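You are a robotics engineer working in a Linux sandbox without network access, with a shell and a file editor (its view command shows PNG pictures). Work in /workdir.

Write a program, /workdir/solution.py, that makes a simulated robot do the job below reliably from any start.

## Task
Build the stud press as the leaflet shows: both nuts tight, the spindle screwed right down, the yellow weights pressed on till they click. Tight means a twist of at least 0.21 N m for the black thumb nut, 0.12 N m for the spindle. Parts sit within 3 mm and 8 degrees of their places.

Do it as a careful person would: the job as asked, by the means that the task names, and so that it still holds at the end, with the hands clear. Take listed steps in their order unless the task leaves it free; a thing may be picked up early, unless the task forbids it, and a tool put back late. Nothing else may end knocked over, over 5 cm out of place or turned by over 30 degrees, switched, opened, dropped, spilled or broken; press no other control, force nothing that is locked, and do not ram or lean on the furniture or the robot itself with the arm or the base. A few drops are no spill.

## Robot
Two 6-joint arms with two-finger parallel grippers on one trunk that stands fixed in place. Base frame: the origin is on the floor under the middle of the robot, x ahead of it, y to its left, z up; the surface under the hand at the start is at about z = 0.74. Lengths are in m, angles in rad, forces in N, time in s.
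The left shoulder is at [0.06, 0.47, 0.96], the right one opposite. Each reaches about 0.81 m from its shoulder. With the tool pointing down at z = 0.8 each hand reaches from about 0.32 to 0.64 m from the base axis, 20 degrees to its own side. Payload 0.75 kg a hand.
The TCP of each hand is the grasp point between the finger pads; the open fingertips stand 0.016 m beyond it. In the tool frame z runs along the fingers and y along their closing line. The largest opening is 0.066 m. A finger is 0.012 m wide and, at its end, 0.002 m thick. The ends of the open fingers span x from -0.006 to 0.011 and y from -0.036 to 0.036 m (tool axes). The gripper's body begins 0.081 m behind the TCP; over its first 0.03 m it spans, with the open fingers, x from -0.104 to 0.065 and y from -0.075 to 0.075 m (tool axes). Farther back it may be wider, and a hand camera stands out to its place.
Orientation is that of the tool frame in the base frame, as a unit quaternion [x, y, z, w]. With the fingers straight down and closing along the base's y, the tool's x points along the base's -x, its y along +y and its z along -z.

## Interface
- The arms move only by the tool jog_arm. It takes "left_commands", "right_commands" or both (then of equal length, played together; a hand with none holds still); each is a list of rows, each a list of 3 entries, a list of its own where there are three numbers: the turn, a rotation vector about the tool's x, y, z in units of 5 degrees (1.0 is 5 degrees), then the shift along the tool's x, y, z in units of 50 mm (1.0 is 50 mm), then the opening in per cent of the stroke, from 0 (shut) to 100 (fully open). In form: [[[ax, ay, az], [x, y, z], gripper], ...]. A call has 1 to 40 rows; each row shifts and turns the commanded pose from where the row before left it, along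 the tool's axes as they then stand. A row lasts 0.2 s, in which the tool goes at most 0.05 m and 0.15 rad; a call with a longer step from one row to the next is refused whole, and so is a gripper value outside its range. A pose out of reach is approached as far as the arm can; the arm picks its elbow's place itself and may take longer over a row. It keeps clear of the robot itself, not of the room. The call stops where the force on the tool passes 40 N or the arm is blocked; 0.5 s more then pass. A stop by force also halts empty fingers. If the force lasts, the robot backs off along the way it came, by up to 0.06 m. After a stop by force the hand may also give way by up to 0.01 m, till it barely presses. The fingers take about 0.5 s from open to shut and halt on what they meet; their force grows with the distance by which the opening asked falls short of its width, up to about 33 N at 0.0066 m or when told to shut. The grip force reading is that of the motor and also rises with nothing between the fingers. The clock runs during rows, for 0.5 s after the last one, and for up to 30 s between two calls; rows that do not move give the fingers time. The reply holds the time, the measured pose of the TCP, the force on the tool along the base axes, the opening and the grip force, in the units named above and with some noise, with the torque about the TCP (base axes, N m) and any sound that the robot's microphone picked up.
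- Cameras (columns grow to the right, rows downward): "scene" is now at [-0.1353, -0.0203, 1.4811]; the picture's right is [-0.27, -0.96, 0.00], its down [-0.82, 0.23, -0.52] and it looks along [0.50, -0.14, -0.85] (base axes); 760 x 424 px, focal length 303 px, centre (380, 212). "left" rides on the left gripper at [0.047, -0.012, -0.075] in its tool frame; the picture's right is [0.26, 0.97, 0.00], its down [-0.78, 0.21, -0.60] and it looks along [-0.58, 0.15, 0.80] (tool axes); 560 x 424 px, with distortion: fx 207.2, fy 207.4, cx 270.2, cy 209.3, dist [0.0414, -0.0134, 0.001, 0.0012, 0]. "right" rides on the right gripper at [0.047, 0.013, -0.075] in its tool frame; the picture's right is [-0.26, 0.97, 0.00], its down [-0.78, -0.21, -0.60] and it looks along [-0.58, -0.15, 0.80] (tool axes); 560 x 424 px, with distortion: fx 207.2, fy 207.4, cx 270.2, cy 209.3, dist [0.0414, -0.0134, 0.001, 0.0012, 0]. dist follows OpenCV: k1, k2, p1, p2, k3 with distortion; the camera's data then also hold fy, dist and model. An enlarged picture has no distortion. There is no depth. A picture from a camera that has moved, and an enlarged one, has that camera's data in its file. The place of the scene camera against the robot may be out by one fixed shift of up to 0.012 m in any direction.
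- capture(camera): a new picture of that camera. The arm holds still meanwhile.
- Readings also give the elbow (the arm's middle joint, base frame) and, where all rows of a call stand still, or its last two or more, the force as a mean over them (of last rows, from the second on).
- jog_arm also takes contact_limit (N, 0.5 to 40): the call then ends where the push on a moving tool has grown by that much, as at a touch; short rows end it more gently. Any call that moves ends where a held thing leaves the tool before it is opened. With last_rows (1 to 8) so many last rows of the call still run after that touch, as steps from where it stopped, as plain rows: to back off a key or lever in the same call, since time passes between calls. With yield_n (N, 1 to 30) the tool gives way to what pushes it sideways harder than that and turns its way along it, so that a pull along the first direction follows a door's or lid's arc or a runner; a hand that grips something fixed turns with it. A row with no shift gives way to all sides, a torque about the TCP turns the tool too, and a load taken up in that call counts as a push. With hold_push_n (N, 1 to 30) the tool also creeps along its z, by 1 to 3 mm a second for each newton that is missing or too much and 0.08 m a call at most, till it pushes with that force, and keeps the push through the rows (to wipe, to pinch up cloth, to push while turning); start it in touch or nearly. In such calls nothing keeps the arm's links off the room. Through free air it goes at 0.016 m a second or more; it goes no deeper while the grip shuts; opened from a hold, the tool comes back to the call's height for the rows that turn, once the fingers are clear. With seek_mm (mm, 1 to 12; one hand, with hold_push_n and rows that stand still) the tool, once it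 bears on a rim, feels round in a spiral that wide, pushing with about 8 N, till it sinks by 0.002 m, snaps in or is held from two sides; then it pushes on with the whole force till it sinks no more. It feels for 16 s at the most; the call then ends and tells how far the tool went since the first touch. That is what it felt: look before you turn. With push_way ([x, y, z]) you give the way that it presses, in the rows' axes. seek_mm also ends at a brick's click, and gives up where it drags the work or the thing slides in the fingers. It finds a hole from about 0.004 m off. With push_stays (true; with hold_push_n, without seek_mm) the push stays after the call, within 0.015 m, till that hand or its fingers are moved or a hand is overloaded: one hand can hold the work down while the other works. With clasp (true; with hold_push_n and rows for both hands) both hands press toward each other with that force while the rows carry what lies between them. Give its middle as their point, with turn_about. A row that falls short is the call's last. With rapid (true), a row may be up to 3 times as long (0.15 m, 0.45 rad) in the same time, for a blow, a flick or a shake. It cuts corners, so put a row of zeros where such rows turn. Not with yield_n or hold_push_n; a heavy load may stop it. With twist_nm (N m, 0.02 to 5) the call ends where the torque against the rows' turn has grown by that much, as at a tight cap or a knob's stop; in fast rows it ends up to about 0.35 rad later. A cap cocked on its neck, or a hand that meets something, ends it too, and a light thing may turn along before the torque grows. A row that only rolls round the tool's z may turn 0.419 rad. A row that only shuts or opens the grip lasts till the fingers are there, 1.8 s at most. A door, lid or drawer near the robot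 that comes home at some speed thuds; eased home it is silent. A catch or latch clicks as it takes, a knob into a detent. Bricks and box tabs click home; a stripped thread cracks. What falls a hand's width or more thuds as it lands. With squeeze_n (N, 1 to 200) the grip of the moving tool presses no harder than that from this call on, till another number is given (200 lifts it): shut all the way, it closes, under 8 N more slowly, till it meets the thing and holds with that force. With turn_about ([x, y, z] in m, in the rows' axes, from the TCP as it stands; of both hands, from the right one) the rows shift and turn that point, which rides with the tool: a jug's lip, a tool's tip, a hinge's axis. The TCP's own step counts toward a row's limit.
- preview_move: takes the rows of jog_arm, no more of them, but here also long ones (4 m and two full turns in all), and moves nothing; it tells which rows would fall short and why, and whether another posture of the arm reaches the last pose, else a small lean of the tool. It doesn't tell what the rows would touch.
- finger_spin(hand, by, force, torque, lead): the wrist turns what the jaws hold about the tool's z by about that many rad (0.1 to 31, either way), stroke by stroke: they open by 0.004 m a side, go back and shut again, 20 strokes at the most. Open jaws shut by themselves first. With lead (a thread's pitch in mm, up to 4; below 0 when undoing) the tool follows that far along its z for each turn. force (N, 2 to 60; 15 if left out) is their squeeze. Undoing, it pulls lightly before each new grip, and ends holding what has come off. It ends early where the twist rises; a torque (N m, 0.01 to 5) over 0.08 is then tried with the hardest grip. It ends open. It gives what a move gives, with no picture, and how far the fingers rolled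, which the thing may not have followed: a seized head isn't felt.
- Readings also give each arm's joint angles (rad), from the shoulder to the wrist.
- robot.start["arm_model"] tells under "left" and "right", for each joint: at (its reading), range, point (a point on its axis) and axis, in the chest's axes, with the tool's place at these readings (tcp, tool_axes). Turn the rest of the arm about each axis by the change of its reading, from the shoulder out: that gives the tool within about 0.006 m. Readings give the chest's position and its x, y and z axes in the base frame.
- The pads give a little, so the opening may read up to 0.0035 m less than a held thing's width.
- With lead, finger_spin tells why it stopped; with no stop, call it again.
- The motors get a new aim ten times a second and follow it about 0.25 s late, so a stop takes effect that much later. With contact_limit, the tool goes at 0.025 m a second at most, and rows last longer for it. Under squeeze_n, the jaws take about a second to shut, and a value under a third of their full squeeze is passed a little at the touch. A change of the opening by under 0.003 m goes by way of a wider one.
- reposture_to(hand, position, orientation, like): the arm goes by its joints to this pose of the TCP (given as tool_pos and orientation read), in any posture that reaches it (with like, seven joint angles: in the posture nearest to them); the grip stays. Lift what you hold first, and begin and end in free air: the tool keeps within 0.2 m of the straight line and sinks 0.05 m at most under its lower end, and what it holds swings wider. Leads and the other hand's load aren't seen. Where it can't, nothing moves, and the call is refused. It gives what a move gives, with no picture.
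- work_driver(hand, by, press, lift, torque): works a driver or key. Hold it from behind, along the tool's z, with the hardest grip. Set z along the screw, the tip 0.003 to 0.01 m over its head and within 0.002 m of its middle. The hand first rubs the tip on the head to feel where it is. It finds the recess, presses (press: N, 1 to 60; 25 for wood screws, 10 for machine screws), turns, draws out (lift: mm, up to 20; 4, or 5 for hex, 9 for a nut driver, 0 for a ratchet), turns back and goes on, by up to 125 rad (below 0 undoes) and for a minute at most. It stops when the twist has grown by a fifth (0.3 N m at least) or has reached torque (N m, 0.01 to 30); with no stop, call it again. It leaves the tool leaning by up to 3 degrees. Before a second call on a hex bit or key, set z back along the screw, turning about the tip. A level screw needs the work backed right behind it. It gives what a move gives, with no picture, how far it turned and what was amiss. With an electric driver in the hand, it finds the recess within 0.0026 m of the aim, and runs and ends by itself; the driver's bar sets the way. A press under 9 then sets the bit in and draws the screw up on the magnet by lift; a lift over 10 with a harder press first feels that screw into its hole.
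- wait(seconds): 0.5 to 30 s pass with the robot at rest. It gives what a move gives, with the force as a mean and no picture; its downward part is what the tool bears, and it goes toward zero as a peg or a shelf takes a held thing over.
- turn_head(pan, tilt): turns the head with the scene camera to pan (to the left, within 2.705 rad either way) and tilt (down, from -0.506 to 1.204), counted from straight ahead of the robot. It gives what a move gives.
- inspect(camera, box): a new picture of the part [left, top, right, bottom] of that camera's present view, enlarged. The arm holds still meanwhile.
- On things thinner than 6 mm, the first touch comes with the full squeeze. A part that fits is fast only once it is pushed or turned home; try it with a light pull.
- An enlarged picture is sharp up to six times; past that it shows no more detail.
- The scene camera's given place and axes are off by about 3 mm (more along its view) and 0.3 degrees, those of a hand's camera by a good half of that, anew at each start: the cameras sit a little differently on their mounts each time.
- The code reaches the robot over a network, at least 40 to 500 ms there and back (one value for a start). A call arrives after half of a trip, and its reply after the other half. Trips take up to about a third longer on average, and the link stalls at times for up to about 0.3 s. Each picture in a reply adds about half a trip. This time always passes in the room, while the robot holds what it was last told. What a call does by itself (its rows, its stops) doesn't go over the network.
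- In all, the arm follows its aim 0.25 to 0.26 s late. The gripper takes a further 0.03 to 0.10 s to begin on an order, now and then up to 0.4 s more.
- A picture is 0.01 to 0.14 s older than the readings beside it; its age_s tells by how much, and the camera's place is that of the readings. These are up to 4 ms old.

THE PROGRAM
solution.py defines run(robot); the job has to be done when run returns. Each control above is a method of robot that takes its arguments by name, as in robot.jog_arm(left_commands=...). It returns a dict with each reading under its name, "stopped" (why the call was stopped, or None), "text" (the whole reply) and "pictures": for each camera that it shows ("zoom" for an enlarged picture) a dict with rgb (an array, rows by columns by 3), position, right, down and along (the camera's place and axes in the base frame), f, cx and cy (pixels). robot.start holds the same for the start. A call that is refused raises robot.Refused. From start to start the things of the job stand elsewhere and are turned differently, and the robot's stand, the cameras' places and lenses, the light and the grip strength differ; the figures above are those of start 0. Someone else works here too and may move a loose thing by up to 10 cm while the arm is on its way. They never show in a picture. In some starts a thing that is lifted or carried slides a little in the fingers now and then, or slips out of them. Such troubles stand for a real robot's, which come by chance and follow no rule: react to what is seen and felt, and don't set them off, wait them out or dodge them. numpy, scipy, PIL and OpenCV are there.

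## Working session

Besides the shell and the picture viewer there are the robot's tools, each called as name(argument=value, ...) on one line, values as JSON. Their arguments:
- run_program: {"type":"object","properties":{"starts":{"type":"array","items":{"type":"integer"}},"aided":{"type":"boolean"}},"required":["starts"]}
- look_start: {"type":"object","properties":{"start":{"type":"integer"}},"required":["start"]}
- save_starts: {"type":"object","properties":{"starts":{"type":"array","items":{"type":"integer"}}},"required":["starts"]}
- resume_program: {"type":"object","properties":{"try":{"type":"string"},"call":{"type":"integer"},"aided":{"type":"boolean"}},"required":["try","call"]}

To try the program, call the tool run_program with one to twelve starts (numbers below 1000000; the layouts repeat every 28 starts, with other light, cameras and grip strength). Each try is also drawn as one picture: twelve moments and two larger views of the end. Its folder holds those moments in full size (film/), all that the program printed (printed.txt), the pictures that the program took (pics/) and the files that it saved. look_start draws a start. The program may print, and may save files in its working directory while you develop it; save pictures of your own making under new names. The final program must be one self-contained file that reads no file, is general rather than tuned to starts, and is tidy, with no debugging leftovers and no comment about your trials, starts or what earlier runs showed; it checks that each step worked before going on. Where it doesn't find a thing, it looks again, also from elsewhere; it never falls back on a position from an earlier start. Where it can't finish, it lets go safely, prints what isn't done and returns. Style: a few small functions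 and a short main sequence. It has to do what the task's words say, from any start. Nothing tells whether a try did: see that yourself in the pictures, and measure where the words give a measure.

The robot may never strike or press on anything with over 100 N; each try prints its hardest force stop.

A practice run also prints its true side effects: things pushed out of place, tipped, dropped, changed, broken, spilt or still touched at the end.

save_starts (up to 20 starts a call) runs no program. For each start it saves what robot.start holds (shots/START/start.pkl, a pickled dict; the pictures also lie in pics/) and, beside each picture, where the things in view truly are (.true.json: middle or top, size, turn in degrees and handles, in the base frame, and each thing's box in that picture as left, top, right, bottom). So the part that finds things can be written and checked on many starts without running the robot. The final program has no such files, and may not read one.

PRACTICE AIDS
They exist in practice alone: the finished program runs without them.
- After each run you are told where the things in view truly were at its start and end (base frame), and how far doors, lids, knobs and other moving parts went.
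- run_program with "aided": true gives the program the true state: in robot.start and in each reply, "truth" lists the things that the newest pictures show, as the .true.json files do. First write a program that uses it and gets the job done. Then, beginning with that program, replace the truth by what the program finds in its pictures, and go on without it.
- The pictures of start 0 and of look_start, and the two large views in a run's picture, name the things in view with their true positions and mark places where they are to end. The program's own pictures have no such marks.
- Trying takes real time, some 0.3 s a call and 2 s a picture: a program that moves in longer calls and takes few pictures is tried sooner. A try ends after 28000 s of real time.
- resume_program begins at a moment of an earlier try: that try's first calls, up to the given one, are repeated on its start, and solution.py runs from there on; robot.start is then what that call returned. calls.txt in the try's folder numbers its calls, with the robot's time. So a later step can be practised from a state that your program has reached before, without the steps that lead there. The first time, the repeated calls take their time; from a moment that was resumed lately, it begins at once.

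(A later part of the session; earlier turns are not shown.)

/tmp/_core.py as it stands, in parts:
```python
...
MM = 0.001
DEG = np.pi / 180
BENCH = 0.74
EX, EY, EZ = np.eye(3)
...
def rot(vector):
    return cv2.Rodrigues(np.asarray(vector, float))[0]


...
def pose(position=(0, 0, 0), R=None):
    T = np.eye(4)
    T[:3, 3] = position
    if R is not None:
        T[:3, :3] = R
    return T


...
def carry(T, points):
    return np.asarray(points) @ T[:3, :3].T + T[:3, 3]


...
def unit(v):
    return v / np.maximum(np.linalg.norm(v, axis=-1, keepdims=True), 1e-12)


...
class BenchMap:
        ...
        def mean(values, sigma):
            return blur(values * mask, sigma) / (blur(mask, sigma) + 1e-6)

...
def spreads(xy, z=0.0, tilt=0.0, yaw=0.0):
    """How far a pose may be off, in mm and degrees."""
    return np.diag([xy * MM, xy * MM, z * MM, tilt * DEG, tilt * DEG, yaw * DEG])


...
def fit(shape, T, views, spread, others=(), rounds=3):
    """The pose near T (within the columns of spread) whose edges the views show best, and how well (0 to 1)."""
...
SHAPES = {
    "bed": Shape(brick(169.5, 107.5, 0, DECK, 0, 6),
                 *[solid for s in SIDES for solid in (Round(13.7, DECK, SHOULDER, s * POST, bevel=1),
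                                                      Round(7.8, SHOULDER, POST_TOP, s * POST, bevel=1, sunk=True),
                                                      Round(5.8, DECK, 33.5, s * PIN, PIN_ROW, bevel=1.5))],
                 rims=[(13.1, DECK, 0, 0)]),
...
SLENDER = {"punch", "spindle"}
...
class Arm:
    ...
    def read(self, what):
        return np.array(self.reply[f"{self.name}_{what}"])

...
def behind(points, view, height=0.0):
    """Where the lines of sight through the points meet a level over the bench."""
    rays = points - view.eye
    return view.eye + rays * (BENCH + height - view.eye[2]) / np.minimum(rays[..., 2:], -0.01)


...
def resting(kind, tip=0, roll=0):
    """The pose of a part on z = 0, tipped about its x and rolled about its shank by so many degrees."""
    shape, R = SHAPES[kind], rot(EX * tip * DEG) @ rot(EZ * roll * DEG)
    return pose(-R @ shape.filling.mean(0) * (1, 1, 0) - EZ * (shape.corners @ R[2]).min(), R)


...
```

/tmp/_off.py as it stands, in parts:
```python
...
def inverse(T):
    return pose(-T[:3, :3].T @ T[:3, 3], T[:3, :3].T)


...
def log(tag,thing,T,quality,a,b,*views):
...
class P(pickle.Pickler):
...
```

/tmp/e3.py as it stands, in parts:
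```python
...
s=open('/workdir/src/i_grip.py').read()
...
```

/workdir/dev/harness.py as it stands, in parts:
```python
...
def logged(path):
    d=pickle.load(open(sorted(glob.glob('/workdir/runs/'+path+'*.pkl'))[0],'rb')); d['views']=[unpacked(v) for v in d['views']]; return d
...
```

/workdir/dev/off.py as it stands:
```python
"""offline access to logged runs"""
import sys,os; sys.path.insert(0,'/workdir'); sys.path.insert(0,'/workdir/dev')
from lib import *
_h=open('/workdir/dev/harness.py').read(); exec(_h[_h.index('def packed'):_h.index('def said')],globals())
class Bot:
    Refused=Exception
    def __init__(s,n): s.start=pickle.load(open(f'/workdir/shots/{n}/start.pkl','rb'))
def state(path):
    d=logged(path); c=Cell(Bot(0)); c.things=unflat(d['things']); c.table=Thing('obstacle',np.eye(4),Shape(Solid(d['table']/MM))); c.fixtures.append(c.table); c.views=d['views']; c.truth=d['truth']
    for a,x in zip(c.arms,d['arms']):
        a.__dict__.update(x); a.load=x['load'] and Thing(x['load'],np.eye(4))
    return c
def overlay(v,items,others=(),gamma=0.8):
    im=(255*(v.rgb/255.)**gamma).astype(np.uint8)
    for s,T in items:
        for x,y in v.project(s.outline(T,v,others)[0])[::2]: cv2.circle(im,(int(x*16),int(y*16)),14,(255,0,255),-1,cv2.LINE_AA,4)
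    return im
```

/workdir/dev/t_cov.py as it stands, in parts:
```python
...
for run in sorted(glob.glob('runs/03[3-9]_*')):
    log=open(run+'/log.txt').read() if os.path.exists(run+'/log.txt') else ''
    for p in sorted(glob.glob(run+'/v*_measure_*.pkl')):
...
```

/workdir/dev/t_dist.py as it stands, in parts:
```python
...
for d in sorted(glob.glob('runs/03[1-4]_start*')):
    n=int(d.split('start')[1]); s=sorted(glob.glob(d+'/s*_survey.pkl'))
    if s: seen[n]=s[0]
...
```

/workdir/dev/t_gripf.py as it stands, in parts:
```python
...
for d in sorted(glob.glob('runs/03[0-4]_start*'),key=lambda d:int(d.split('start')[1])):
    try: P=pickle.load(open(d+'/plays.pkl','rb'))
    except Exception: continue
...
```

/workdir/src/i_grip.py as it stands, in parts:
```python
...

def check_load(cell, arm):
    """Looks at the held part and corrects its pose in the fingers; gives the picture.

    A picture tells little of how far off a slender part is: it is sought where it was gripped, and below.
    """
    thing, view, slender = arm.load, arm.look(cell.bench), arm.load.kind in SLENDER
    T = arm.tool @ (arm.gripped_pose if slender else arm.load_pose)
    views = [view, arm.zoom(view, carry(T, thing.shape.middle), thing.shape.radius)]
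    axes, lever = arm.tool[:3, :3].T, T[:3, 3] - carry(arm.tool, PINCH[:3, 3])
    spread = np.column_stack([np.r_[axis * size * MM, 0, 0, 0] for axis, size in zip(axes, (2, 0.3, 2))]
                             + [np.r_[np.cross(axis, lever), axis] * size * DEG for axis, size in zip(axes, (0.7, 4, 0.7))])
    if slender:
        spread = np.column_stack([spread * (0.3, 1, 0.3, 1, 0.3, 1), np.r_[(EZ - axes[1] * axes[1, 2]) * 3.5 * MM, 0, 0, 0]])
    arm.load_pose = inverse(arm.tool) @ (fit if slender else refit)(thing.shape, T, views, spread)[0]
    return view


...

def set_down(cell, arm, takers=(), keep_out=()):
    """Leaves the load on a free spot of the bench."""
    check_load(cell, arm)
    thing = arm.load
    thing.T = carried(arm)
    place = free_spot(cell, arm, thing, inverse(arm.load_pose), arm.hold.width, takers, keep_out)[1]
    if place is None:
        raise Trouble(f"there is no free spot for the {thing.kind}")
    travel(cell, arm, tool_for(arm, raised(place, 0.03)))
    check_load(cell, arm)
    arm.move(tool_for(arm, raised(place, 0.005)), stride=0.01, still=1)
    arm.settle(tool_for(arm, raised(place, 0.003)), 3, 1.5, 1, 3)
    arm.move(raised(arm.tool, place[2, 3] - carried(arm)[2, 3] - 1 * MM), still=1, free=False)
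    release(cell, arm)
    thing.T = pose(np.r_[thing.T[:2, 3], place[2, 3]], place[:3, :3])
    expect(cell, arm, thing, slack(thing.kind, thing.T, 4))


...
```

View /workdir/pics/m.png

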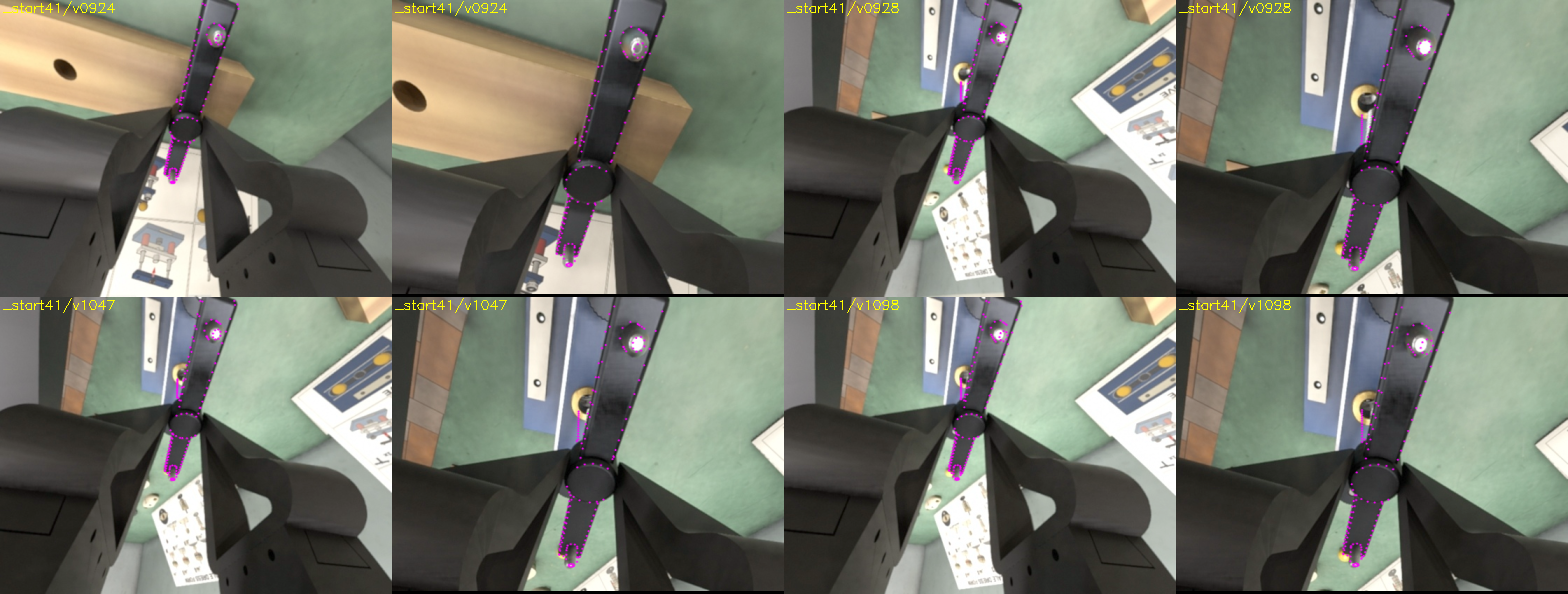

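```bash
cd /workdir; sed -n 120,246p src/c_shape.py; grep -n "def spreads" -A4 src/a_math.py;  grep -n "def difference" -A8 src/a_math.py; grep -n "def nudged" -A4 src/a_math.py; grep -n "def distances" -A8 src/c_shape.py; grep -n "FAR" src/*.py
```

```text
    def distances(self, points):
        return np.maximum.reduceat(points @ self.planes[:, :3].T + self.planes[:, 3], self.firsts, 1).min(1)

    def distance(self, points):
        near = ((points > self.low - FAR) & (points < self.high + FAR)).all(1)
        return self.distances(points[near]).min(initial=FAR)

    def hides(self, T, points, eye):
        points, eye = carry(inverse(T), points), carry(inverse(T), eye)
        hidden = np.zeros(len(points), bool)
        near = np.linalg.norm(np.cross(unit(points - eye), self.middle - eye), axis=1) < self.radius
        if near.any():
            hidden[near] = np.any([solid.hides(points[near], eye) for solid in self.solids], 0)
        return hidden

    def outline(self, T, view, others=()):
        """The points of the edges that the view shows, and their directions, in base axes."""
        eye = carry(inverse(T), view.eye)
        edges = self.rims + [edge for solid in self.solids for edge in solid.outline(eye)]
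        points, tangents = carry(T, np.vstack([e[0] for e in edges])), np.vstack([e[1] for e in edges]) @ T[:3, :3].T
        keep = view.shows(view.project(points), 3) & (np.linalg.norm(np.cross(tangents, unit(points - view.eye)), axis=1) > 0.2)
        for shape, place in [(self, T), *others]:
            keep[keep] = ~shape.hides(place, points[keep], view.eye)
        return points[keep], tangents[keep]


class Group:
    """Things whose edges are fitted as one, at the pose of the first."""

    def __init__(self, things):
        self.members = [(thing.shape, inverse(things[0].T) @ thing.T) for thing in things]
        self.radius = things[0].shape.radius

    def outline(self, T, view, others=()):
        placed = [(shape, T @ U) for shape, U in self.members]
        return np.hstack([shape.outline(U, view, [*others, *placed[:k], *placed[k + 1:]]) for k, (shape, U) in enumerate(placed)])


def clearance(shape, T, other, U):
    """The gap between two shapes, FAR at the most and below 0 where they overlap."""
    between = inverse(T) @ U
    middle = carry(between, other.middle)
    if norm(middle - middle.clip(shape.low, shape.high)) > other.radius + FAR:
        return FAR
    return min(shape.distance(carry(between, other.skin)), other.distance(carry(inverse(between), shape.skin)))


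class Edges:
    """How sharply a view changes across the outline of a shape, at steps along each normal."""
    STEP = 0.5

    def __init__(self, shape, T, view, others, reach):
        points, tangents = shape.outline(T, view, others)
        points, tangents = points[::len(points) // 250 + 1], tangents[::len(points) // 250 + 1]
        pixels = view.project(points)
        along = unit(view.project(points + tangents * 1e-4) - pixels)
        normals = along[:, ::-1] * (1, -1)
        slopes = np.column_stack([((view.project(points + axis * 1e-4) - pixels) * normals).sum(1) / 1e-4
                                  for axis in np.eye(3)])
        self.slopes = np.hstack([slopes, np.cross(points - T[:3, 3], slopes)])
        self.scale = np.linalg.norm(slopes, axis=1)
        half = int((reach * np.median(self.scale) if len(points) else 0) / self.STEP) + 8
        self.offsets = np.arange(-half, half + 1) * self.STEP
        spots = pixels[:, None] + normals[:, None] * self.offsets[:, None]
        change = sum(sample(view.tone, spots + (along * side + normals * 0.7)[:, None])
                     - sample(view.tone, spots + (along * side - normals * 0.7)[:, None]) for side in (-1, 0, 1))
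        self.change = np.linalg.norm(change, axis=-1) / 3 * view.shows(spots)
        self.strength = self.change / (self.change + 0.15)
        self.glaring = (sample(view.rgb, spots[:, half - 3:half + 4]) > 240).all((1, 2))

    def scores(self, steps, tolerance):
        index = np.rint((steps @ self.slopes.T - self.offsets[0]) / self.STEP).astype(int)
        width = int(tolerance * np.median(self.scale) / self.STEP) * 2 + 3
        wide = cv2.blur(cv2.dilate(self.strength, np.ones((1, width), np.uint8)), (width - 2, 1))
        return wide[np.arange(len(wide)), index.clip(0, len(self.offsets) - 1)].sum(1)

    def nearest(self, step, spread):
        """For each point the offset of the best edge near where step puts it, and that edge's strength."""
        a, b, c = self.change[:, :-2], self.change[:, 1:-1], self.change[:, 2:]
        peaks = self.offsets[1:-1] + peak_offset(a, b, c).clip(-0.5, 0.5) * self.STEP
        width = np.hypot(spread * self.scale, 0.5)[:, None]
        merit = (self.strength[:, 1:-1] * ((b >= a) & (b > c))
                 * np.exp(-0.5 * ((peaks - (self.slopes @ step)[:, None]) / width) ** 2))
        best = np.arange(len(merit)), merit.argmax(1)
        return peaks[best], merit[best]


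def spreads(xy, z=0.0, tilt=0.0, yaw=0.0):
    """How far a pose may be off, in mm and degrees."""
    return np.diag([xy * MM, xy * MM, z * MM, tilt * DEG, tilt * DEG, yaw * DEG])


@lru_cache(maxsize=None)
def scatter(dimensions):
    return 2 * qmc.Halton(dimensions, scramble=False).random(100 * dimensions) - 1


def fit(shape, T, views, spread, others=(), rounds=3):
    """The pose near T (within the columns of spread) whose edges the views show best, and how well (0 to 1)."""
    spread = spread[:, abs(spread).sum(0) > 0]
    amounts, start, quality = np.zeros(spread.shape[1]), T, 0.0
    for turn in range(rounds):
        size = 0.3 ** turn
        reach = size * (abs(spread[:3]).max() + abs(spread[3:]).max() * shape.radius) * 1.5
        edges = [e for e in (Edges(shape, T, view, others, reach) for view in views) if len(e.slopes) > 3]
        if not edges:
            return T, 0.0
        slopes, step = np.vstack([e.slopes for e in edges]) @ spread, np.zeros(len(amounts))
        for part in (1, 0.5, 0.25) if turn < 2 else ():
            trials = np.vstack([step, step + size * part * scatter(len(step))])
            step = trials[sum(e.scores(trials @ spread.T, reach * part / 16) for e in edges).argmax()]
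        for width in np.array([1, 0.6, 0.35, 0.25]) * max(reach / 12, 0.7 * MM):
            offsets, weights = np.hstack([e.nearest(spread @ step, width) for e in edges])
            pull = slopes.T * weights ** 2 / 4
            step = np.linalg.solve(pull @ slopes + np.eye(len(step)), pull @ offsets - amounts)
        glaring = np.hstack([e.glaring for e in edges])
        amounts, quality = amounts + step, float(np.where(glaring, np.maximum(weights, 0.35), weights).mean())
        T = nudged(start, spread @ amounts)
    return T, quality


def refit(shape, T, views, spread, others=()):
    """Like fit, but seeks farther round where the edges match only fairly."""
    near = fit(shape, T, views, spread, others)
    far = fit(shape, T, views, 3.5 * spread, others) if near[1] < 0.5 else near
    return fit(shape, far[0], views, spread, others) if far[1] > near[1] + 0.04 else near
67:def difference(A, B):
68-    """The step that takes B to A."""
69-    return np.r_[A[:3, 3] - B[:3, 3], rotvec(A[:3, :3] @ B[:3, :3].T)]
70-
71-
72-def raised(T, height):
73-    return pose(T[:3, 3] + EZ * height, T[:3, :3])
74-
75-
62:def nudged(T, step):
63-    """T shifted by step[:3] and turned by step[3:] about its own origin, in base axes."""
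64-    return pose(T[:3, 3] + step[:3], rot(step[3:]) @ T[:3, :3])
65-
66-
121:    def distances(self, points):
122-        return np.maximum.reduceat(points @ self.planes[:, :3].T + self.planes[:, 3], self.firsts, 1).min(1)
123-
124-    def distance(self, points):
125-        near = ((points > self.low - FAR) & (points < self.high + FAR)).all(1)
126-        return self.distances(points[near]).min(initial=FAR)
127-
128-    def hides(self, T, points, eye):
129-        points, eye = carry(inverse(T), points), carry(inverse(T), eye)
src/c_shape.py:5:FAR = 25 * MM
src/c_shape.py:125:        near = ((points > self.low - FAR) & (points < self.high + FAR)).all(1)
src/c_shape.py:126:        return self.distances(points[near]).min(initial=FAR)
src/c_shape.py:160:    """The gap between two shapes, FAR at the most and below 0 where they overlap."""
src/c_shape.py:163:    if norm(middle - middle.clip(shape.low, shape.high)) > other.radius + FAR:
src/c_shape.py:164:        return FAR
src/i_grip.py:231:        cost += (FAR - room) / 0.005 + 8 * sum(clearance(thing.shape, place, other.shape, other.T) < 0.02 for other in keep_out)
```

```bash
cd /workdir; cat > dev/t_tilt.py <<'E'
from off import *
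import glob,re,collections
# across-pad lean of parts in the fingers: after-grip measure, first check_load; pecks needed
stat=collections.defaultdict(list)
for run in sorted(glob.glob('runs/03[349]_*')+glob.glob('runs/041_*')):
    if not os.path.exists(run+'/plays.pkl'): continue
    st=pickle.load(open(sorted(glob.glob(run+'/s*_survey.pkl'))[0],'rb')); mounts={'L':st['arms'][0]['mount'],'R':st['arms'][1]['mount']}
    lines=open(run+'/log.txt').read().split('\n')
    for i,l in enumerate(lines):
        m=re.search(r'> pick ([LR]) ([a-z ]+)@\S+ .*hold(-?\d+)~(\d+)w(\d+)',l)
        if not m: continue
        arm,kind=m[1],m[2]; seq=[]; pecks=[]
        for l2 in lines[i+1:]:
            if '> ' in l2 and 'set_down' not in l2 or 'TROUBLE' in l2 or ' home ' in l2: break
            n=re.match(r'\[ *(\d+) +\d+\] +(measure|check_load) '+kind,l2)
            if n and not (n[2]=='measure' and any(s[1]=='check_load' for s in seq)): seq.append((int(n[1]),n[2]))
            if ' peck ' in l2: pecks.append('True' in l2)
        k=[j for j,s in enumerate(seq) if s[1]=='check_load']
        if not k or k[0]==0: continue
        out=[]
        for n,tag in (seq[k[0]-1],seq[k[0]],seq[-1]):
            d=pickle.load(open(f'{run}/v{n:04d}_{tag}_{kind.replace(" ","")}.pkl','rb'))
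            tool=d['views'][0]['T']@inverse(mounts[arm]); P=inverse(tool)@d['T']
            out.append((np.arcsin(P[1,2])/DEG,carry(P,SHAPES[kind].middle if kind!='spindle' else EZ*0.063)[1]/MM))
        if abs(out[0][0])<30: stat[kind].append([o[0] for o in out]+[out[1][1]])
        if kind in SLENDER and pecks: print(run[5:],kind,arm,'hold',m[3],m[4],m[5],'tilt %.1f %.1f %.1f'%tuple(o[0] for o in out),'y %.1f'%out[1][1],''.join('.+'[p] for p in pecks))
for k,v in stat.items(): v=np.array(v); print(k,len(v),'rms',np.sqrt((v**2).mean(0)).round(2),'max',abs(v).max(0).round(1))
E
./py dev/t_tilt.py 2>&1 | sort -k2,2 -s | tail -75
```

```text
anvil 32 rms [0.59 0.6  0.66 0.48] max [1.7 1.8 1.8 1.1]
punch 36 rms [0.72 0.71 0.7  0.41] max [2.1 2.3 2.3 1.2]
spindle 38 rms [1.15 1.07 1.12 0.56] max [5.7 5.4 5.8 1.1]
weight 50 rms [0.46 0.46 0.46 0.56] max [1.2 1.3 1.3 1.4]
washer 54 rms [1.01 1.14 1.13 0.41] max [2.4 2.7 2.7 1.1]
fence 56 rms [1.14 1.22 1.21 0.49] max [3.2 3.4 3.4 1.7]
spring 69 rms [0.76 0.76 0.74 0.44] max [2.7 2.8 2.8 1.3]
nut 82 rms [0.54 0.59 0.61 0.6 ] max [1.2 1.2 1.5 1.4]
bush 84 rms [0.68 0.74 0.77 0.51] max [1.6 1.7 1.7 1.9]
cross bar 37 rms [1.57 1.56 1.55 0.48] max [9.  8.9 8.9 0.9]
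ram plate 43 rms [0.47 0.43 0.42 0.42] max [1.3 1.  1.  0.8]
033_start1 punch L hold 7 0 22 tilt 0.2 0.2 0.1 y -0.1 .+
033_start12 punch L hold 0 0 22 tilt 0.9 0.8 0.8 y -0.1 +
033_start14 punch L hold -15 0 22 tilt -0.1 0.0 0.0 y -0.3 +
033_start15 punch L hold 0 0 22 tilt -0.4 -0.4 -0.4 y -0.1 +
033_start16 punch L hold 0 0 22 tilt 0.4 0.5 0.5 y 0.1 +
033_start4 punch L hold -45 0 22 tilt 0.6 0.2 0.2 y 0.8 +
033_start6 punch L hold 0 0 22 tilt -0.1 -0.1 -0.1 y -0.5 +
034_start18 punch R hold 52 0 22 tilt -0.4 -0.7 -0.7 y 0.8 +
034_start19 punch L hold -22 0 22 tilt -0.2 -0.4 -0.4 y 0.3 +
034_start21 punch L hold 0 0 22 tilt -0.1 -0.2 -0.2 y 0.3 +
034_start23 punch R hold -30 0 22 tilt 1.2 1.0 1.0 y -0.4 +
034_start24 punch L hold 0 0 22 tilt -0.2 -0.6 -0.6 y -0.2 +
039_start26 punch L hold 0 0 22 tilt -0.9 -0.4 -0.4 y 1.2 +
039_start27 punch L hold 0 0 22 tilt 1.0 0.5 0.5 y 0.6 +
039_start30 punch L hold -7 0 22 tilt 0.8 1.1 1.1 y 0.3 +
039_start45 punch L hold 0 0 22 tilt -2.1 -2.0 -2.0 y 0.6 +
039_start48 punch L hold 0 0 22 tilt -0.2 0.1 0.1 y -0.4 +
039_start49 punch L hold 0 0 22 tilt 1.1 1.3 1.3 y 0.3 +
039_start50 punch L hold -22 0 22 tilt -1.0 -0.4 -0.4 y 0.2 +
041_start32 punch L hold 0 0 22 tilt -0.0 0.1 0.1 y 0.3 +
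041_start34 punch L hold 0 0 22 tilt -0.0 0.1 0.1 y -0.5 +
041_start38 punch L hold 0 0 22 tilt 0.3 -0.2 -0.2 y -0.0 +
041_start40 punch L hold 0 0 22 tilt 0.2 0.1 0.1 y 0.2 +
041_start41 punch L hold 45 0 22 tilt -0.1 -0.2 -0.2 y 0.1 +
041_start42 punch L hold -15 0 22 tilt -0.1 0.1 0.1 y -0.4 +
041_start43 punch L hold 0 0 22 tilt 2.0 2.3 2.3 y 0.3 +
041_start57 punch L hold 0 0 22 tilt 0.5 0.1 0.1 y -0.0 +
033_start1 spindle R hold -52 0 12 tilt 0.4 0.5 0.5 y 0.4 .+
033_start12 spindle L hold 52 0 12 tilt -0.2 -0.7 -0.7 y -0.2 +
033_start14 spindle L hold -7 0 22 tilt -1.4 -1.1 -1.1 y -0.9 +
033_start15 spindle L hold 52 0 12 tilt -0.8 -0.6 -0.2 y -0.3 ............
033_start15 spindle L hold 52 0 12 tilt 0.4 0.6 0.5 y 0.1 .+
033_start16 spindle L hold -52 0 12 tilt -0.3 -0.4 -0.4 y -0.0 +
033_start4 spindle L hold -52 0 12 tilt 0.2 -0.1 -0.1 y 0.4 +
033_start6 spindle L hold 52 0 12 tilt -0.3 -0.4 -0.3 y -0.6 ...+
034_start18 spindle L hold 7 0 22 tilt -0.2 -0.3 -0.3 y 0.2 +
034_start19 spindle L hold -52 0 12 tilt 0.5 0.5 0.5 y 0.2 +
034_start23 spindle L hold 45 0 12 tilt 0.6 0.7 0.8 y 1.1 ............
034_start23 spindle L hold 52 0 12 tilt -0.2 -0.3 -0.2 y 0.5 ...+
034_start24 spindle L hold -52 0 12 tilt 0.3 0.2 0.2 y -0.3 +
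039_start26 spindle L hold 52 0 12 tilt -0.3 -0.4 0.2 y 0.4 ......+
039_start27 spindle L hold -7 0 22 tilt -0.6 -0.2 -0.2 y 0.5 +
039_start30 spindle L hold -52 0 12 tilt -0.6 -0.6 -0.6 y -0.1 +
039_start45 spindle L hold -30 0 22 tilt -0.6 -0.6 -0.6 y -0.2 ...+
039_start48 spindle L hold 45 0 12 tilt 0.1 -0.3 -0.3 y -0.2 +
039_start49 spindle L hold -52 0 12 tilt -0.9 -1.0 -1.0 y -0.6 +
039_start50 spindle L hold -52 0 12 tilt -1.0 -1.1 -1.1 y -0.5 .+
041_start32 spindle L hold -52 0 12 tilt -0.6 -0.6 -0.6 y -0.1 +
041_start34 spindle L hold 52 0 12 tilt 1.2 0.9 0.8 y 0.0 .........+
041_start38 spindle L hold 45 0 12 tilt 0.1 -0.1 -0.0 y 0.1 .+
041_start40 spindle L hold -52 0 12 tilt -0.6 -0.6 -0.6 y -0.7 +
041_start41 spindle L hold -7 0 22 tilt 5.7 5.4 5.8 y -0.8 ............
041_start42 spindle L hold -7 0 22 tilt -2.2 -1.4 -1.5 y 0.3 ....+
041_start43 spindle L hold -52 0 12 tilt 0.0 0.2 0.2 y 0.7 +
041_start57 spindle R hold -52 0 12 tilt 0.1 0.3 0.3 y 0.4 +
```

```bash
cd /workdir; for r in 041_start34 039_start26; do awk '/do_step step13/{f=1} /> screw_down/{f=0} f' runs/$r/log.txt | sed 's/\[ */[/g; s/  */ /g' | grep -v "align\|sight\|find" | cut -c1-120 | tail -28; echo; done
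```

```text
[1090 1621] > pick L spindle@[439, 380, 750]/89 hold52~0w12
[1094 1638] measure spindle [439.6 379.3 748.1] lean 88.0 d [0.4 -1.1 -2.2] [0.6 -2.8 -0. ] q 0.39
[1098 1642] measure spindle [439.7 380. 747.7] lean 87.7 d [0.1 0.7 -0.4] [0.3 0.1 -0.1] q 0.42
[1102 1645] measure spindle [438.5 379.9 745.2] lean 85.7 d [-1.2 -0.1 -2.5] [2.1 0.4 -0.6] q 0.48
[1107 1657] check_load spindle [326.6 -0.9 885.9] lean 2.5 d [-0.2 -0.1 0.8] [2.1 -1.4 -0.7] q 0.37
[1116 1666] peck 32.0 False [-0.2 -0.5 32.3] [-0.4 0.9 -1. ] F [-3. 5. 4.] T [110. -50. 10.] gap 11.1 
[1119 1667] check_load spindle [329.2 -0.7 881.9] lean 0.3 d [-0.2 0.3 0.5] [2.5 -1.6 -0.7] q 0.39
[1127 1675] peck 32.0 False [-0.7 -1.4 32.3] [-0.7 0.9 -0.8] F [-4.4 4.4 5.9] T [40. 50. 30.] gap 11.1 
[1130 1676] check_load spindle [328.5 -1.7 880.4] lean 0.4 d [-0.3 0.3 0.4] [2.6 -1.5 -0.7] q 0.40
[1136 1681] peck 32.0 False [0.4 -1. 32. ] [-0.3 0.4 0. ] F [-4. 4. 3.7] T [40. -30. 60.] gap 11.1 
[1139 1682] check_load spindle [327.6 -0.3 881.4] lean 0.4 d [-0.2 0.2 0.5] [2.5 -1.5 -0.7] q 0.40
[1150 1693] peck 32.0 False [0.5 -0.6 32.3] [-0.5 -0.1 -0. ] F [-2.8 2.9 3.7] T [110. -60. 0.] gap 11.1 
[1153 1694] check_load spindle [327.5 -2.1 882.6] lean 0.1 d [-0.3 0.2 0.5] [2.5 -1.5 -0.7] q 0.40
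[1157 1696] check_load spindle [328.1 -1.2 889.1] lean 0.7 d [-0.2 0.3 0.5] [2.6 -1.5 -0.6] q 0.39
[1163 1702] peck 32.0 False [-0.3 -1.4 31.6] [-0.4 0.3 -0.6] F [-4.4 4.3 4.2] T [60. 50. -20.] gap 11.1 
[1166 1703] check_load spindle [327.3 -1.8 881.2] lean 0.7 d [-0.1 0. 0.8] [2.3 -1.4 -0.6] q 0.39
[1175 1712] peck 32.0 False [-0.5 -1.8 33.1] [-1.1 0.6 -0.4] F [-3.4 4.6 4.6] T [60. -10. 20.] gap 11.1 
[1178 1713] check_load spindle [328. -1.7 880.4] lean 0.4 d [-0.2 0. 0.8] [2.3 -1.4 -0.6] q 0.38
[1184 1718] peck 32.0 False [-0. -0.9 32.9] [-0.3 0.6 -0.6] F [-2.3 4.4 5.5] T [-10. -50. 10.] gap 11.1 
[1187 1720] check_load spindle [329.4 -1.9 881. ] lean 0.2 d [-0.1 0.1 0.7] [2.4 -1.5 -0.6] q 0.39
[1192 1724] peck 32.0 False [-0.1 -1.4 32.1] [-0.3 0.3 -0.7] F [-3.6 4.9 4.6] T [50. -10. 20.] gap 11.1 
[1195 1725] check_load spindle [328.9 -1.9 880.9] lean 0.6 d [-0.1 -0.1 1.2] [2. -1.2 -0.5] q 0.37
[1199 1728] check_load spindle [328. -0.3 887.4] lean 0.9 d [-0.2 0.1 0.6] [2.5 -1.5 -0.6] q 0.39
[1205 1734] peck 32.0 False [-0. -0.8 32.3] [-0.1 0.5 -0.2] F [-2.9 4.9 5.5] T [60. 0. -20.] gap 11.1 
[1208 1735] check_load spindle [327.6 -3.3 881.6] lean 0.3 d [-0.3 -0.2 1.2] [2. -1.1 -0.6] q 0.36
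[1218 1745] peck 32.0 True [0.8 -0. 28.9] [-0.2 -0.1 -0.3] F [-2.7 3.8 3.1] T [20. 240. -10.] gap 11.1 
[1219 1746] home 28.0 [-2.8 -3.4 27.7] [-0.7 -0.1 -0.5] F [-0.1 -1.2 2.5] T [110. -20. -30.] gap 11.1 False
[1224 1750] measure spindle [327.5 -0.9 871.6] lean 0.2 d [-0.3 0.3 -1.4] [-0. -0.2 -3.3] q 0.46

[887 1169] > do_step step13:spindle
[887 1169] > pick L spindle@[591, 350, 750]/91 hold52~0w12
[891 1186] measure spindle [590. 349.8 745.8] lean 88.7 d [-0.7 -0.7 -4.1] [0.4 1.8 0.3] q 0.46
[894 1188] measure spindle [588.9 349.5 747.9] lean 90.6 d [2.7 -1.7 -0.1] [-1.1 -1.6 -0.8] q 0.50
[903 1195] measure spindle [589.2 351. 749.1] lean 91.5 d [5.2 -0.3 -0.7] [-0.6 -0.7 0.6] q 0.51
[907 1205] check_load spindle [344.7 2.7 882.3] lean 1.9 d [0.3 -0.3 -5.1] [-0.6 1.2 -0.1] q 0.58
[915 1211] peck 32.0 False [-0.1 -0.4 33.4] [0.1 0.1 0. ] F [-1.8 2.7 4.8] T [50. 40. -20.] gap 10.6 
[918 1212] check_load spindle [347.1 3. 879.8] lean 0.4 d [0.2 -0.2 -5.2] [-0.7 1.4 -0.1] q 0.58
[924 1217] peck 32.0 False [0.1 -0.6 33.2] [0.4 -0.4 -0.1] F [-2.9 5.7 4.4] T [10. 10. 30.] gap 10.6 
[927 1218] check_load spindle [347.7 3.9 879. ] lean 0.3 d [0.2 -0.2 -5.2] [-0.6 1.4 -0.1] q 0.58
[933 1222] peck 32.0 False [0.4 -1. 33.7] [-0.4 -0.6 0.3] F [-1.2 0.3 3. ] T [60. 110. 0.] gap 10.6 
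[936 1223] check_load spindle [346.9 4.3 879.4] lean 0.6 d [0.2 -0.2 -5.2] [-0.6 1.5 -0. ] q 0.59
[946 1231] peck 32.0 False [0. -0.2 33.3] [0.1 -0.3 -0.4] F [-1.5 4. 4. ] T [0. 50. -40.] gap 10.6 
[949 1232] check_load spindle [347.6 4.5 879.7] lean 0.6 d [0.2 -0.1 -5.2] [-0.6 1.5 -0. ] q 0.58
[953 1234] check_load spindle [347.2 2. 888.8] lean 0.1 d [0.2 -0.2 -5.2] [-0.5 1.5 -0.1] q 0.58
[959 1238] peck 32.0 False [0.7 0.2 33. ] [0.1 -1.1 0. ] F [-1.3 0.4 1.9] T [50. 70. 40.] gap 10.6 
[962 1239] check_load spindle [348.8 3.7 884.2] lean 0.3 d [0.2 -0.2 -5.2] [-0.6 1.6 -0.1] q 0.58
[969 1244] peck 32.0 False [0.5 -0.4 32.7] [-0.6 0. 0. ] F [-0.6 3. 3.4] T [10. 50. -50.] gap 10.6 
[972 1245] check_load spindle [347.2 4.3 881.4] lean 0.4 d [0.1 -0.1 -5.2] [-0.3 1.8 -0.2] q 0.58
[986 1256] peck 32.0 True [1.1 0.8 28. ] [0.3 -0.6 0.1] F [1.3 -1.8 -0.3] T [-190. -130. -60.] gap 10.6 
[987 1257] home 28.0 [-2. -1. 28.] [-0.2 -0.1 -0.2] F [0.6 -7.4 -0.2] T [190. -50. 40.] gap 10.6 False
[992 1261] measure spindle [346.4 3.2 872.6] lean 0.4 d [-0.6 0.1 -0.4] [0.3 0.3 -5.4] q 0.59
```

```bash
cd /workdir; cat > dev/t_tip.py <<'E'
from off import *
import glob,re
def laid_flat(kind,T,view):
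    height,length=resting(kind,90)[2,3],SHAPES[kind].high[2]
    ends=carry(T,np.outer([0,length],EZ))
    if abs(ends[:,2]-BENCH-height).max()>6*MM: return T
    ends=behind(ends,view,height); axis=unit(ends[1]-ends[0])
    return pose(ends.mean(0)-axis*length/2,rot(np.cross(T[:3,2],axis))@T[:3,:3])
def load(run,n,tag,kind): return logged(f'{run[5:]}/v{n:04d}_{tag}_{kind.replace(" ","")}')
E=[]
for run in sorted(glob.glob('runs/03[349]_*')+glob.glob('runs/041_*')):
    if not os.path.exists(run+'/plays.pkl'): continue
    plays=pickle.load(open(run+'/plays.pkl','rb'))
    st=pickle.load(open(sorted(glob.glob(run+'/s*_survey.pkl'))[0],'rb')); mounts={'L':st['arms'][0]['mount'],'R':st['arms'][1]['mount']}
    lines=open(run+'/log.txt').read().split('\n')
    for i,l in enumerate(lines):
        m=re.search(r'> pick ([LR]) (spindle|punch)@(.*) hold(-?\d+)~(\d+)w(\d+)',l)
        if not m: continue
        arm,kind=m[1],m[2]; ms=[]; cs=[]; pecks=''; home=None
        for l2 in lines[i+1:]:
            if '> ' in l2 or 'TROUBLE' in l2: break
            n=re.match(r'\[ *(\d+) +\d+\] +(measure|check_load|sight|home) ',l2)
            if n and n[2]=='measure' and kind in l2: ms.append(int(n[1]))
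            if n and n[2]=='check_load': cs.append(int(n[1]))
            if ' peck ' in l2: pecks+='.+'['True' in l2]
            if n and n[2]=='sight': base=np.array(re.search(r'[a-z] \[(.*?)\]',l2)[1].split(),float)*MM
            if n and n[2]=='home': home=int(n[1]); break
        if not cs or not pecks: continue
        def intool(n,tag,flat=False):
            d=load(run,n,tag,kind); v=d['views'][0]; T=laid_flat(kind,d['T'],v) if flat else d['T']
            return inverse(v.T@inverse(mounts[arm]))@T
        tool=[p for p in plays if p['call']<=(home or cs[-1])][-1]['tool']
        along=unit(np.cross(tool[:3,1]*(1,1,0),EZ)); across=np.cross(EZ,along)
        def err(P): return ((tool@P)[:3,3]-base)/MM
        est=[intool(ms[-1],'measure'),intool(cs[-1],'check_load'),intool(ms[-1],'measure',True),intool(ms[-2],'measure',True)]
        e=[err(P)@along for P in est]
        if not home: e=[x-e[1] for x in e]
        a=[err(est[1])@across, ((tool@pose(est[1][:3,3]*(1,0,1)))[:3,3]-base)/MM@across]
        lying='/' in m[3]
        print(kind,run[5:],'hold',m[4],m[6],'lying' if lying else 'up','along: grip %.1f check %.1f flat %.1f pre-flat %.1f'%tuple(e),'across %.1f squared %.1f'%tuple(a),pecks)
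        if home and pecks[-1]=='+': E.append((kind,lying,*e,*a))
for kind in SLENDER:
    for ly in (0,1):
        v=np.array([x[2:] for x in E if x[:2]==(kind,ly)]); print('z',kind,ly,len(v),'mean',v.mean(0).round(2),'rms',np.sqrt((v**2).mean(0)).round(2))
E
./py dev/t_tip.py 2>&1 | sort -k1,1 -s | grep -v "^punch.* up " | tail -50
```

```text
punch 034_start18 hold 52 22 lying along: grip -1.6 check -0.9 flat -0.4 pre-flat 1.2 across 0.2 squared -0.8 +
punch 041_start41 hold 45 22 lying along: grip 1.2 check 1.0 flat 1.2 pre-flat -1.5 across 1.4 squared 1.2 +
spindle 033_start1 hold -52 12 lying along: grip 0.9 check 1.1 flat -0.4 pre-flat 1.5 across -0.3 squared -0.2 .+
spindle 033_start12 hold 52 12 lying along: grip -1.8 check -0.8 flat -1.7 pre-flat -2.0 across 2.2 squared 1.6 +
spindle 033_start14 hold -7 22 up along: grip 0.2 check -0.2 flat 0.2 pre-flat 0.1 across -1.0 squared -1.4 +
spindle 033_start15 hold 52 12 lying along: grip 0.7 check 0.0 flat 4.4 pre-flat 3.3 across 0.5 squared 0.3 ............
spindle 033_start15 hold 52 12 lying along: grip 2.4 check 1.4 flat -1.6 pre-flat 0.2 across -0.5 squared 0.1 .+
spindle 033_start16 hold -52 12 lying along: grip 0.8 check 0.7 flat -0.2 pre-flat 4.2 across -0.3 squared -0.6 +
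spindle 033_start4 hold -52 12 lying along: grip 0.6 check 0.7 flat 0.1 pre-flat 2.6 across 0.4 squared -0.1 +
spindle 033_start6 hold 52 12 lying along: grip -1.2 check -1.6 flat 1.7 pre-flat 1.6 across 0.2 squared 0.4 ...+
spindle 034_start18 hold 7 22 up along: grip 0.2 check 0.5 flat 0.2 pre-flat -4.8 across -0.1 squared -0.6 +
spindle 034_start19 hold -52 12 lying along: grip -1.9 check -1.5 flat 2.9 pre-flat 0.3 across -0.8 squared -0.5 +
spindle 034_start23 hold 45 12 lying along: grip -0.8 check 0.0 flat 3.4 pre-flat 4.7 across 0.9 squared 0.7 ............
spindle 034_start23 hold 52 12 lying along: grip -2.4 check -2.4 flat -0.2 pre-flat 3.7 across -0.6 squared -1.3 ...+
spindle 034_start24 hold -52 12 lying along: grip -1.1 check -1.2 flat 0.0 pre-flat -1.2 across -0.6 squared -0.1 +
spindle 039_start26 hold 52 12 lying along: grip 0.2 check 2.2 flat 2.1 pre-flat 6.7 across 0.1 squared -0.4 ......+
spindle 039_start27 hold -7 22 up along: grip 0.0 check -0.1 flat 0.0 pre-flat -1.8 across 0.7 squared 0.0 +
spindle 039_start30 hold -52 12 lying along: grip 0.7 check 0.8 flat -1.2 pre-flat -1.2 across -0.3 squared -0.9 +
spindle 039_start45 hold -30 22 lying along: grip -0.1 check -0.6 flat -0.1 pre-flat 0.9 across -0.0 squared -0.5 ...+
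spindle 039_start48 hold 45 12 lying along: grip -2.1 check -2.1 flat -0.4 pre-flat 0.8 across 0.3 squared 0.2 +
spindle 039_start49 hold -52 12 lying along: grip 0.0 check 0.2 flat 0.9 pre-flat 0.8 across -0.6 squared -1.1 +
spindle 039_start50 hold -52 12 lying along: grip 0.6 check 0.4 flat -1.5 pre-flat -3.7 across -0.5 squared -1.2 .+
spindle 041_start32 hold -52 12 lying along: grip 2.2 check 2.8 flat 1.4 pre-flat 1.1 across 1.2 squared 0.6 +
spindle 041_start34 hold 52 12 lying along: grip -4.1 check -4.4 flat 1.4 pre-flat 1.0 across -0.1 squared 0.9 .........+
spindle 041_start38 hold 45 12 lying along: grip 0.7 check 1.0 flat -1.0 pre-flat 1.9 across -1.2 squared -1.4 .+
spindle 041_start40 hold -52 12 lying along: grip 1.5 check 1.3 flat 4.7 pre-flat 8.9 across -1.4 squared -1.4 +
spindle 041_start41 hold -7 22 up along: grip -0.6 check 0.0 flat -0.6 pre-flat -1.5 across -0.3 squared 6.6 ............
spindle 041_start42 hold -7 22 up along: grip 0.2 check -0.0 flat 0.2 pre-flat 3.1 across 2.4 squared 0.5 ....+
spindle 041_start43 hold -52 12 lying along: grip 1.0 check 1.0 flat 1.0 pre-flat -1.6 across -0.2 squared -0.6 +
spindle 041_start57 hold -52 12 lying along: grip 1.9 check 1.9 flat 0.8 pre-flat -1.4 across -0.2 squared -0.2 +
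z punch 0 25 mean [-0.29 -0.03 -0.29 -0.9   0.41  0.38] rms [0.57 0.48 0.57 1.68 0.72 0.85]
z punch 1 2 mean [-0.17  0.05  0.42 -0.19  0.84  0.21] rms [1.42 0.93 0.89 1.37 1.04 1.06]
z spindle 0 4 mean [ 0.17  0.03  0.17 -0.85  0.51 -0.34] rms [0.19 0.27 0.19 2.99 1.37 0.8 ]
z spindle 1 21 mean [-0.05  0.04  0.41  1.19 -0.15 -0.32] rms [1.65 1.72 1.62 3.08 0.77 0.83]
```

```bash
cd /workdir; python3 - <<'E'
s=open('dev/t_tip.py').read()
s=s.replace("def laid_flat(kind,T,view):","def laid_flat(kind,T,view,part=1):").replace("ends=behind(ends,view,height);","ends=ends+part*(behind(ends,view,height)-ends);")
a=s.index("        est=[intool"); b=s.index("        e=[err(P)")
s=s[:a]+'''        d=load(run,ms[-1],'measure',kind); v=d['views'][0]; G=inverse(v.T@inverse(mounts[arm])); oth=[(SHAPES[a],b) for a,b in d['others']]
        c=load(run,cs[-1],'check_load',kind); toolc=c['views'][0].T@inverse(mounts[arm])
        def sq(T): return pose(T[:3,3]*(1,0,1),rot(np.cross(T[:3,2],unit(T[:3,2]*(1,0,1))))@T[:3,:3])
        def checked(P): return inverse(toolc)@fit(SHAPES[kind],toolc@sq(P),c['views'],c['spread'])[0]
        flat=laid_flat(kind,d['T'],v)
        est=[checked(G@d['T']),inverse(toolc)@c['T'],checked(G@laid_flat(kind,d['T'],v,0.5)),checked(G@flat),checked(G@fit(SHAPES[kind],flat,d['views'],spreads(1.5,0.3,0.5,3),oth)[0])]
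'''+s[b:]
s=s.replace("a=[err(est[1])@across, ((tool@pose(est[1][:3,3]*(1,0,1)))[:3,3]-base)/MM@across]","a=[err(est[1])@across,err(est[2])@across]")
s=s.replace("'along: grip %.1f check %.1f flat %.1f pre-flat %.1f'","'along: sq %.1f used %.1f half %.1f flat %.1f refit %.1f'")
open('dev/t_tip2.py','w').write(s)
E
./py dev/t_tip2.py 2>&1 | sort -k1,1 -s | grep -v "^punch.* up " | tail -50
```

```text
punch 034_start18 hold 52 22 lying along: sq -1.5 used -0.9 half -1.3 flat -0.9 refit -1.0 across 0.2 squared -0.3 +
punch 041_start41 hold 45 22 lying along: sq 1.0 used 1.0 half 0.7 flat 1.1 refit -0.0 across 1.4 squared 1.4 +
spindle 033_start1 hold -52 12 lying along: sq 1.1 used 1.1 half 0.1 flat -0.5 refit -0.5 across -0.3 squared -0.3 .+
spindle 033_start12 hold 52 12 lying along: sq -0.8 used -0.8 half -0.7 flat -0.7 refit -0.7 across 2.2 squared 2.2 +
spindle 033_start14 hold -7 22 up along: sq -0.6 used -0.2 half -0.6 flat -0.6 refit -0.5 across -1.0 squared -0.7 +
spindle 033_start15 hold 52 12 lying along: sq 0.0 used 0.0 half 2.2 flat 3.9 refit 4.3 across 0.5 squared 0.4 ............
spindle 033_start15 hold 52 12 lying along: sq 2.1 used 1.4 half -0.4 flat -1.7 refit -1.8 across -0.5 squared -0.4 .+
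spindle 033_start16 hold -52 12 lying along: sq 0.7 used 0.7 half 0.4 flat -0.4 refit -0.5 across -0.3 squared -0.4 +
spindle 033_start4 hold -52 12 lying along: sq 0.6 used 0.7 half 0.6 flat 0.5 refit 0.5 across 0.4 squared 0.3 +
spindle 033_start6 hold 52 12 lying along: sq -2.1 used -1.6 half 0.0 flat 1.1 refit 1.6 across 0.2 squared 0.4 ...+
spindle 034_start18 hold 7 22 up along: sq 0.7 used 0.5 half 0.7 flat 0.7 refit 0.7 across -0.1 squared -1.1 +
spindle 034_start19 hold -52 12 lying along: sq -1.5 used -1.5 half 1.1 flat 2.3 refit 2.1 across -0.8 squared -0.6 +
spindle 034_start23 hold 45 12 lying along: sq 0.1 used 0.0 half 1.8 flat 4.0 refit 5.2 across 0.9 squared 0.5 ............
spindle 034_start23 hold 52 12 lying along: sq -2.4 used -2.4 half -1.2 flat -0.3 refit 0.5 across -0.6 squared -0.7 ...+
spindle 034_start24 hold -52 12 lying along: sq -0.9 used -1.2 half -0.3 flat 0.5 refit 0.5 across -0.6 squared -0.2 +
spindle 039_start26 hold 52 12 lying along: sq 0.1 used 2.2 half 1.4 flat 2.5 refit 2.0 across 0.1 squared -0.3 ......+
spindle 039_start27 hold -7 22 up along: sq -0.3 used -0.1 half -0.3 flat -0.3 refit -0.3 across 0.7 squared 0.2 +
spindle 039_start30 hold -52 12 lying along: sq 0.7 used 0.8 half 0.2 flat -1.1 refit -1.2 across -0.3 squared -0.6 +
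spindle 039_start45 hold -30 22 lying along: sq -0.5 used -0.6 half -0.5 flat -0.5 refit -0.6 across -0.0 squared -0.5 ...+
spindle 039_start48 hold 45 12 lying along: sq -2.2 used -2.1 half -1.6 flat -1.1 refit -0.7 across 0.3 squared 0.6 +
spindle 039_start49 hold -52 12 lying along: sq 0.4 used 0.2 half 0.8 flat 0.9 refit 1.1 across -0.6 squared -0.8 +
spindle 039_start50 hold -52 12 lying along: sq 0.4 used 0.4 half -1.0 flat -1.4 refit -1.4 across -0.5 squared -0.8 .+
spindle 041_start32 hold -52 12 lying along: sq 2.7 used 2.8 half 2.4 flat 1.4 refit 1.5 across 1.2 squared 0.9 +
spindle 041_start34 hold 52 12 lying along: sq -4.8 used -4.4 half -2.2 flat 0.7 refit 2.3 across -0.1 squared 0.7 .........+
spindle 041_start38 hold 45 12 lying along: sq 0.9 used 1.0 half 0.6 flat 0.3 refit 0.5 across -1.2 squared -1.3 .+
spindle 041_start40 hold -52 12 lying along: sq 1.3 used 1.3 half 3.1 flat 4.6 refit 4.5 across -1.4 squared -1.4 +
spindle 041_start41 hold -7 22 up along: sq -0.5 used 0.0 half -0.5 flat -0.5 refit -0.7 across -0.3 squared 6.1 ............
spindle 041_start42 hold -7 22 up along: sq -0.8 used -0.0 half -0.8 flat -0.8 refit -1.0 across 2.4 squared 0.5 ....+
spindle 041_start43 hold -52 12 lying along: sq 1.0 used 1.0 half 1.0 flat 1.0 refit 1.0 across -0.2 squared -0.5 +
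spindle 041_start57 hold -52 12 lying along: sq 2.1 used 1.9 half 1.2 flat 1.0 refit 0.8 across -0.2 squared -0.2 +
z punch 0 25 mean [-0.12 -0.03 -0.12 -0.12 -0.12  0.41  0.44] rms [0.54 0.48 0.54 0.54 0.55 0.72 0.75]
z punch 1 2 mean [-0.28  0.05 -0.29  0.12 -0.53  0.84  0.57] rms [1.29 0.93 1.05 1.01 0.74 1.04 1.02]
z spindle 0 4 mean [-0.24  0.03 -0.24 -0.24 -0.27  0.51 -0.27] rms [0.6  0.27 0.6  0.6  0.67 1.37 0.71]
z spindle 1 21 mean [-0.05  0.04  0.23  0.44  0.56 -0.15 -0.18] rms [1.75 1.72 1.27 1.52 1.56 0.77 0.81]
```

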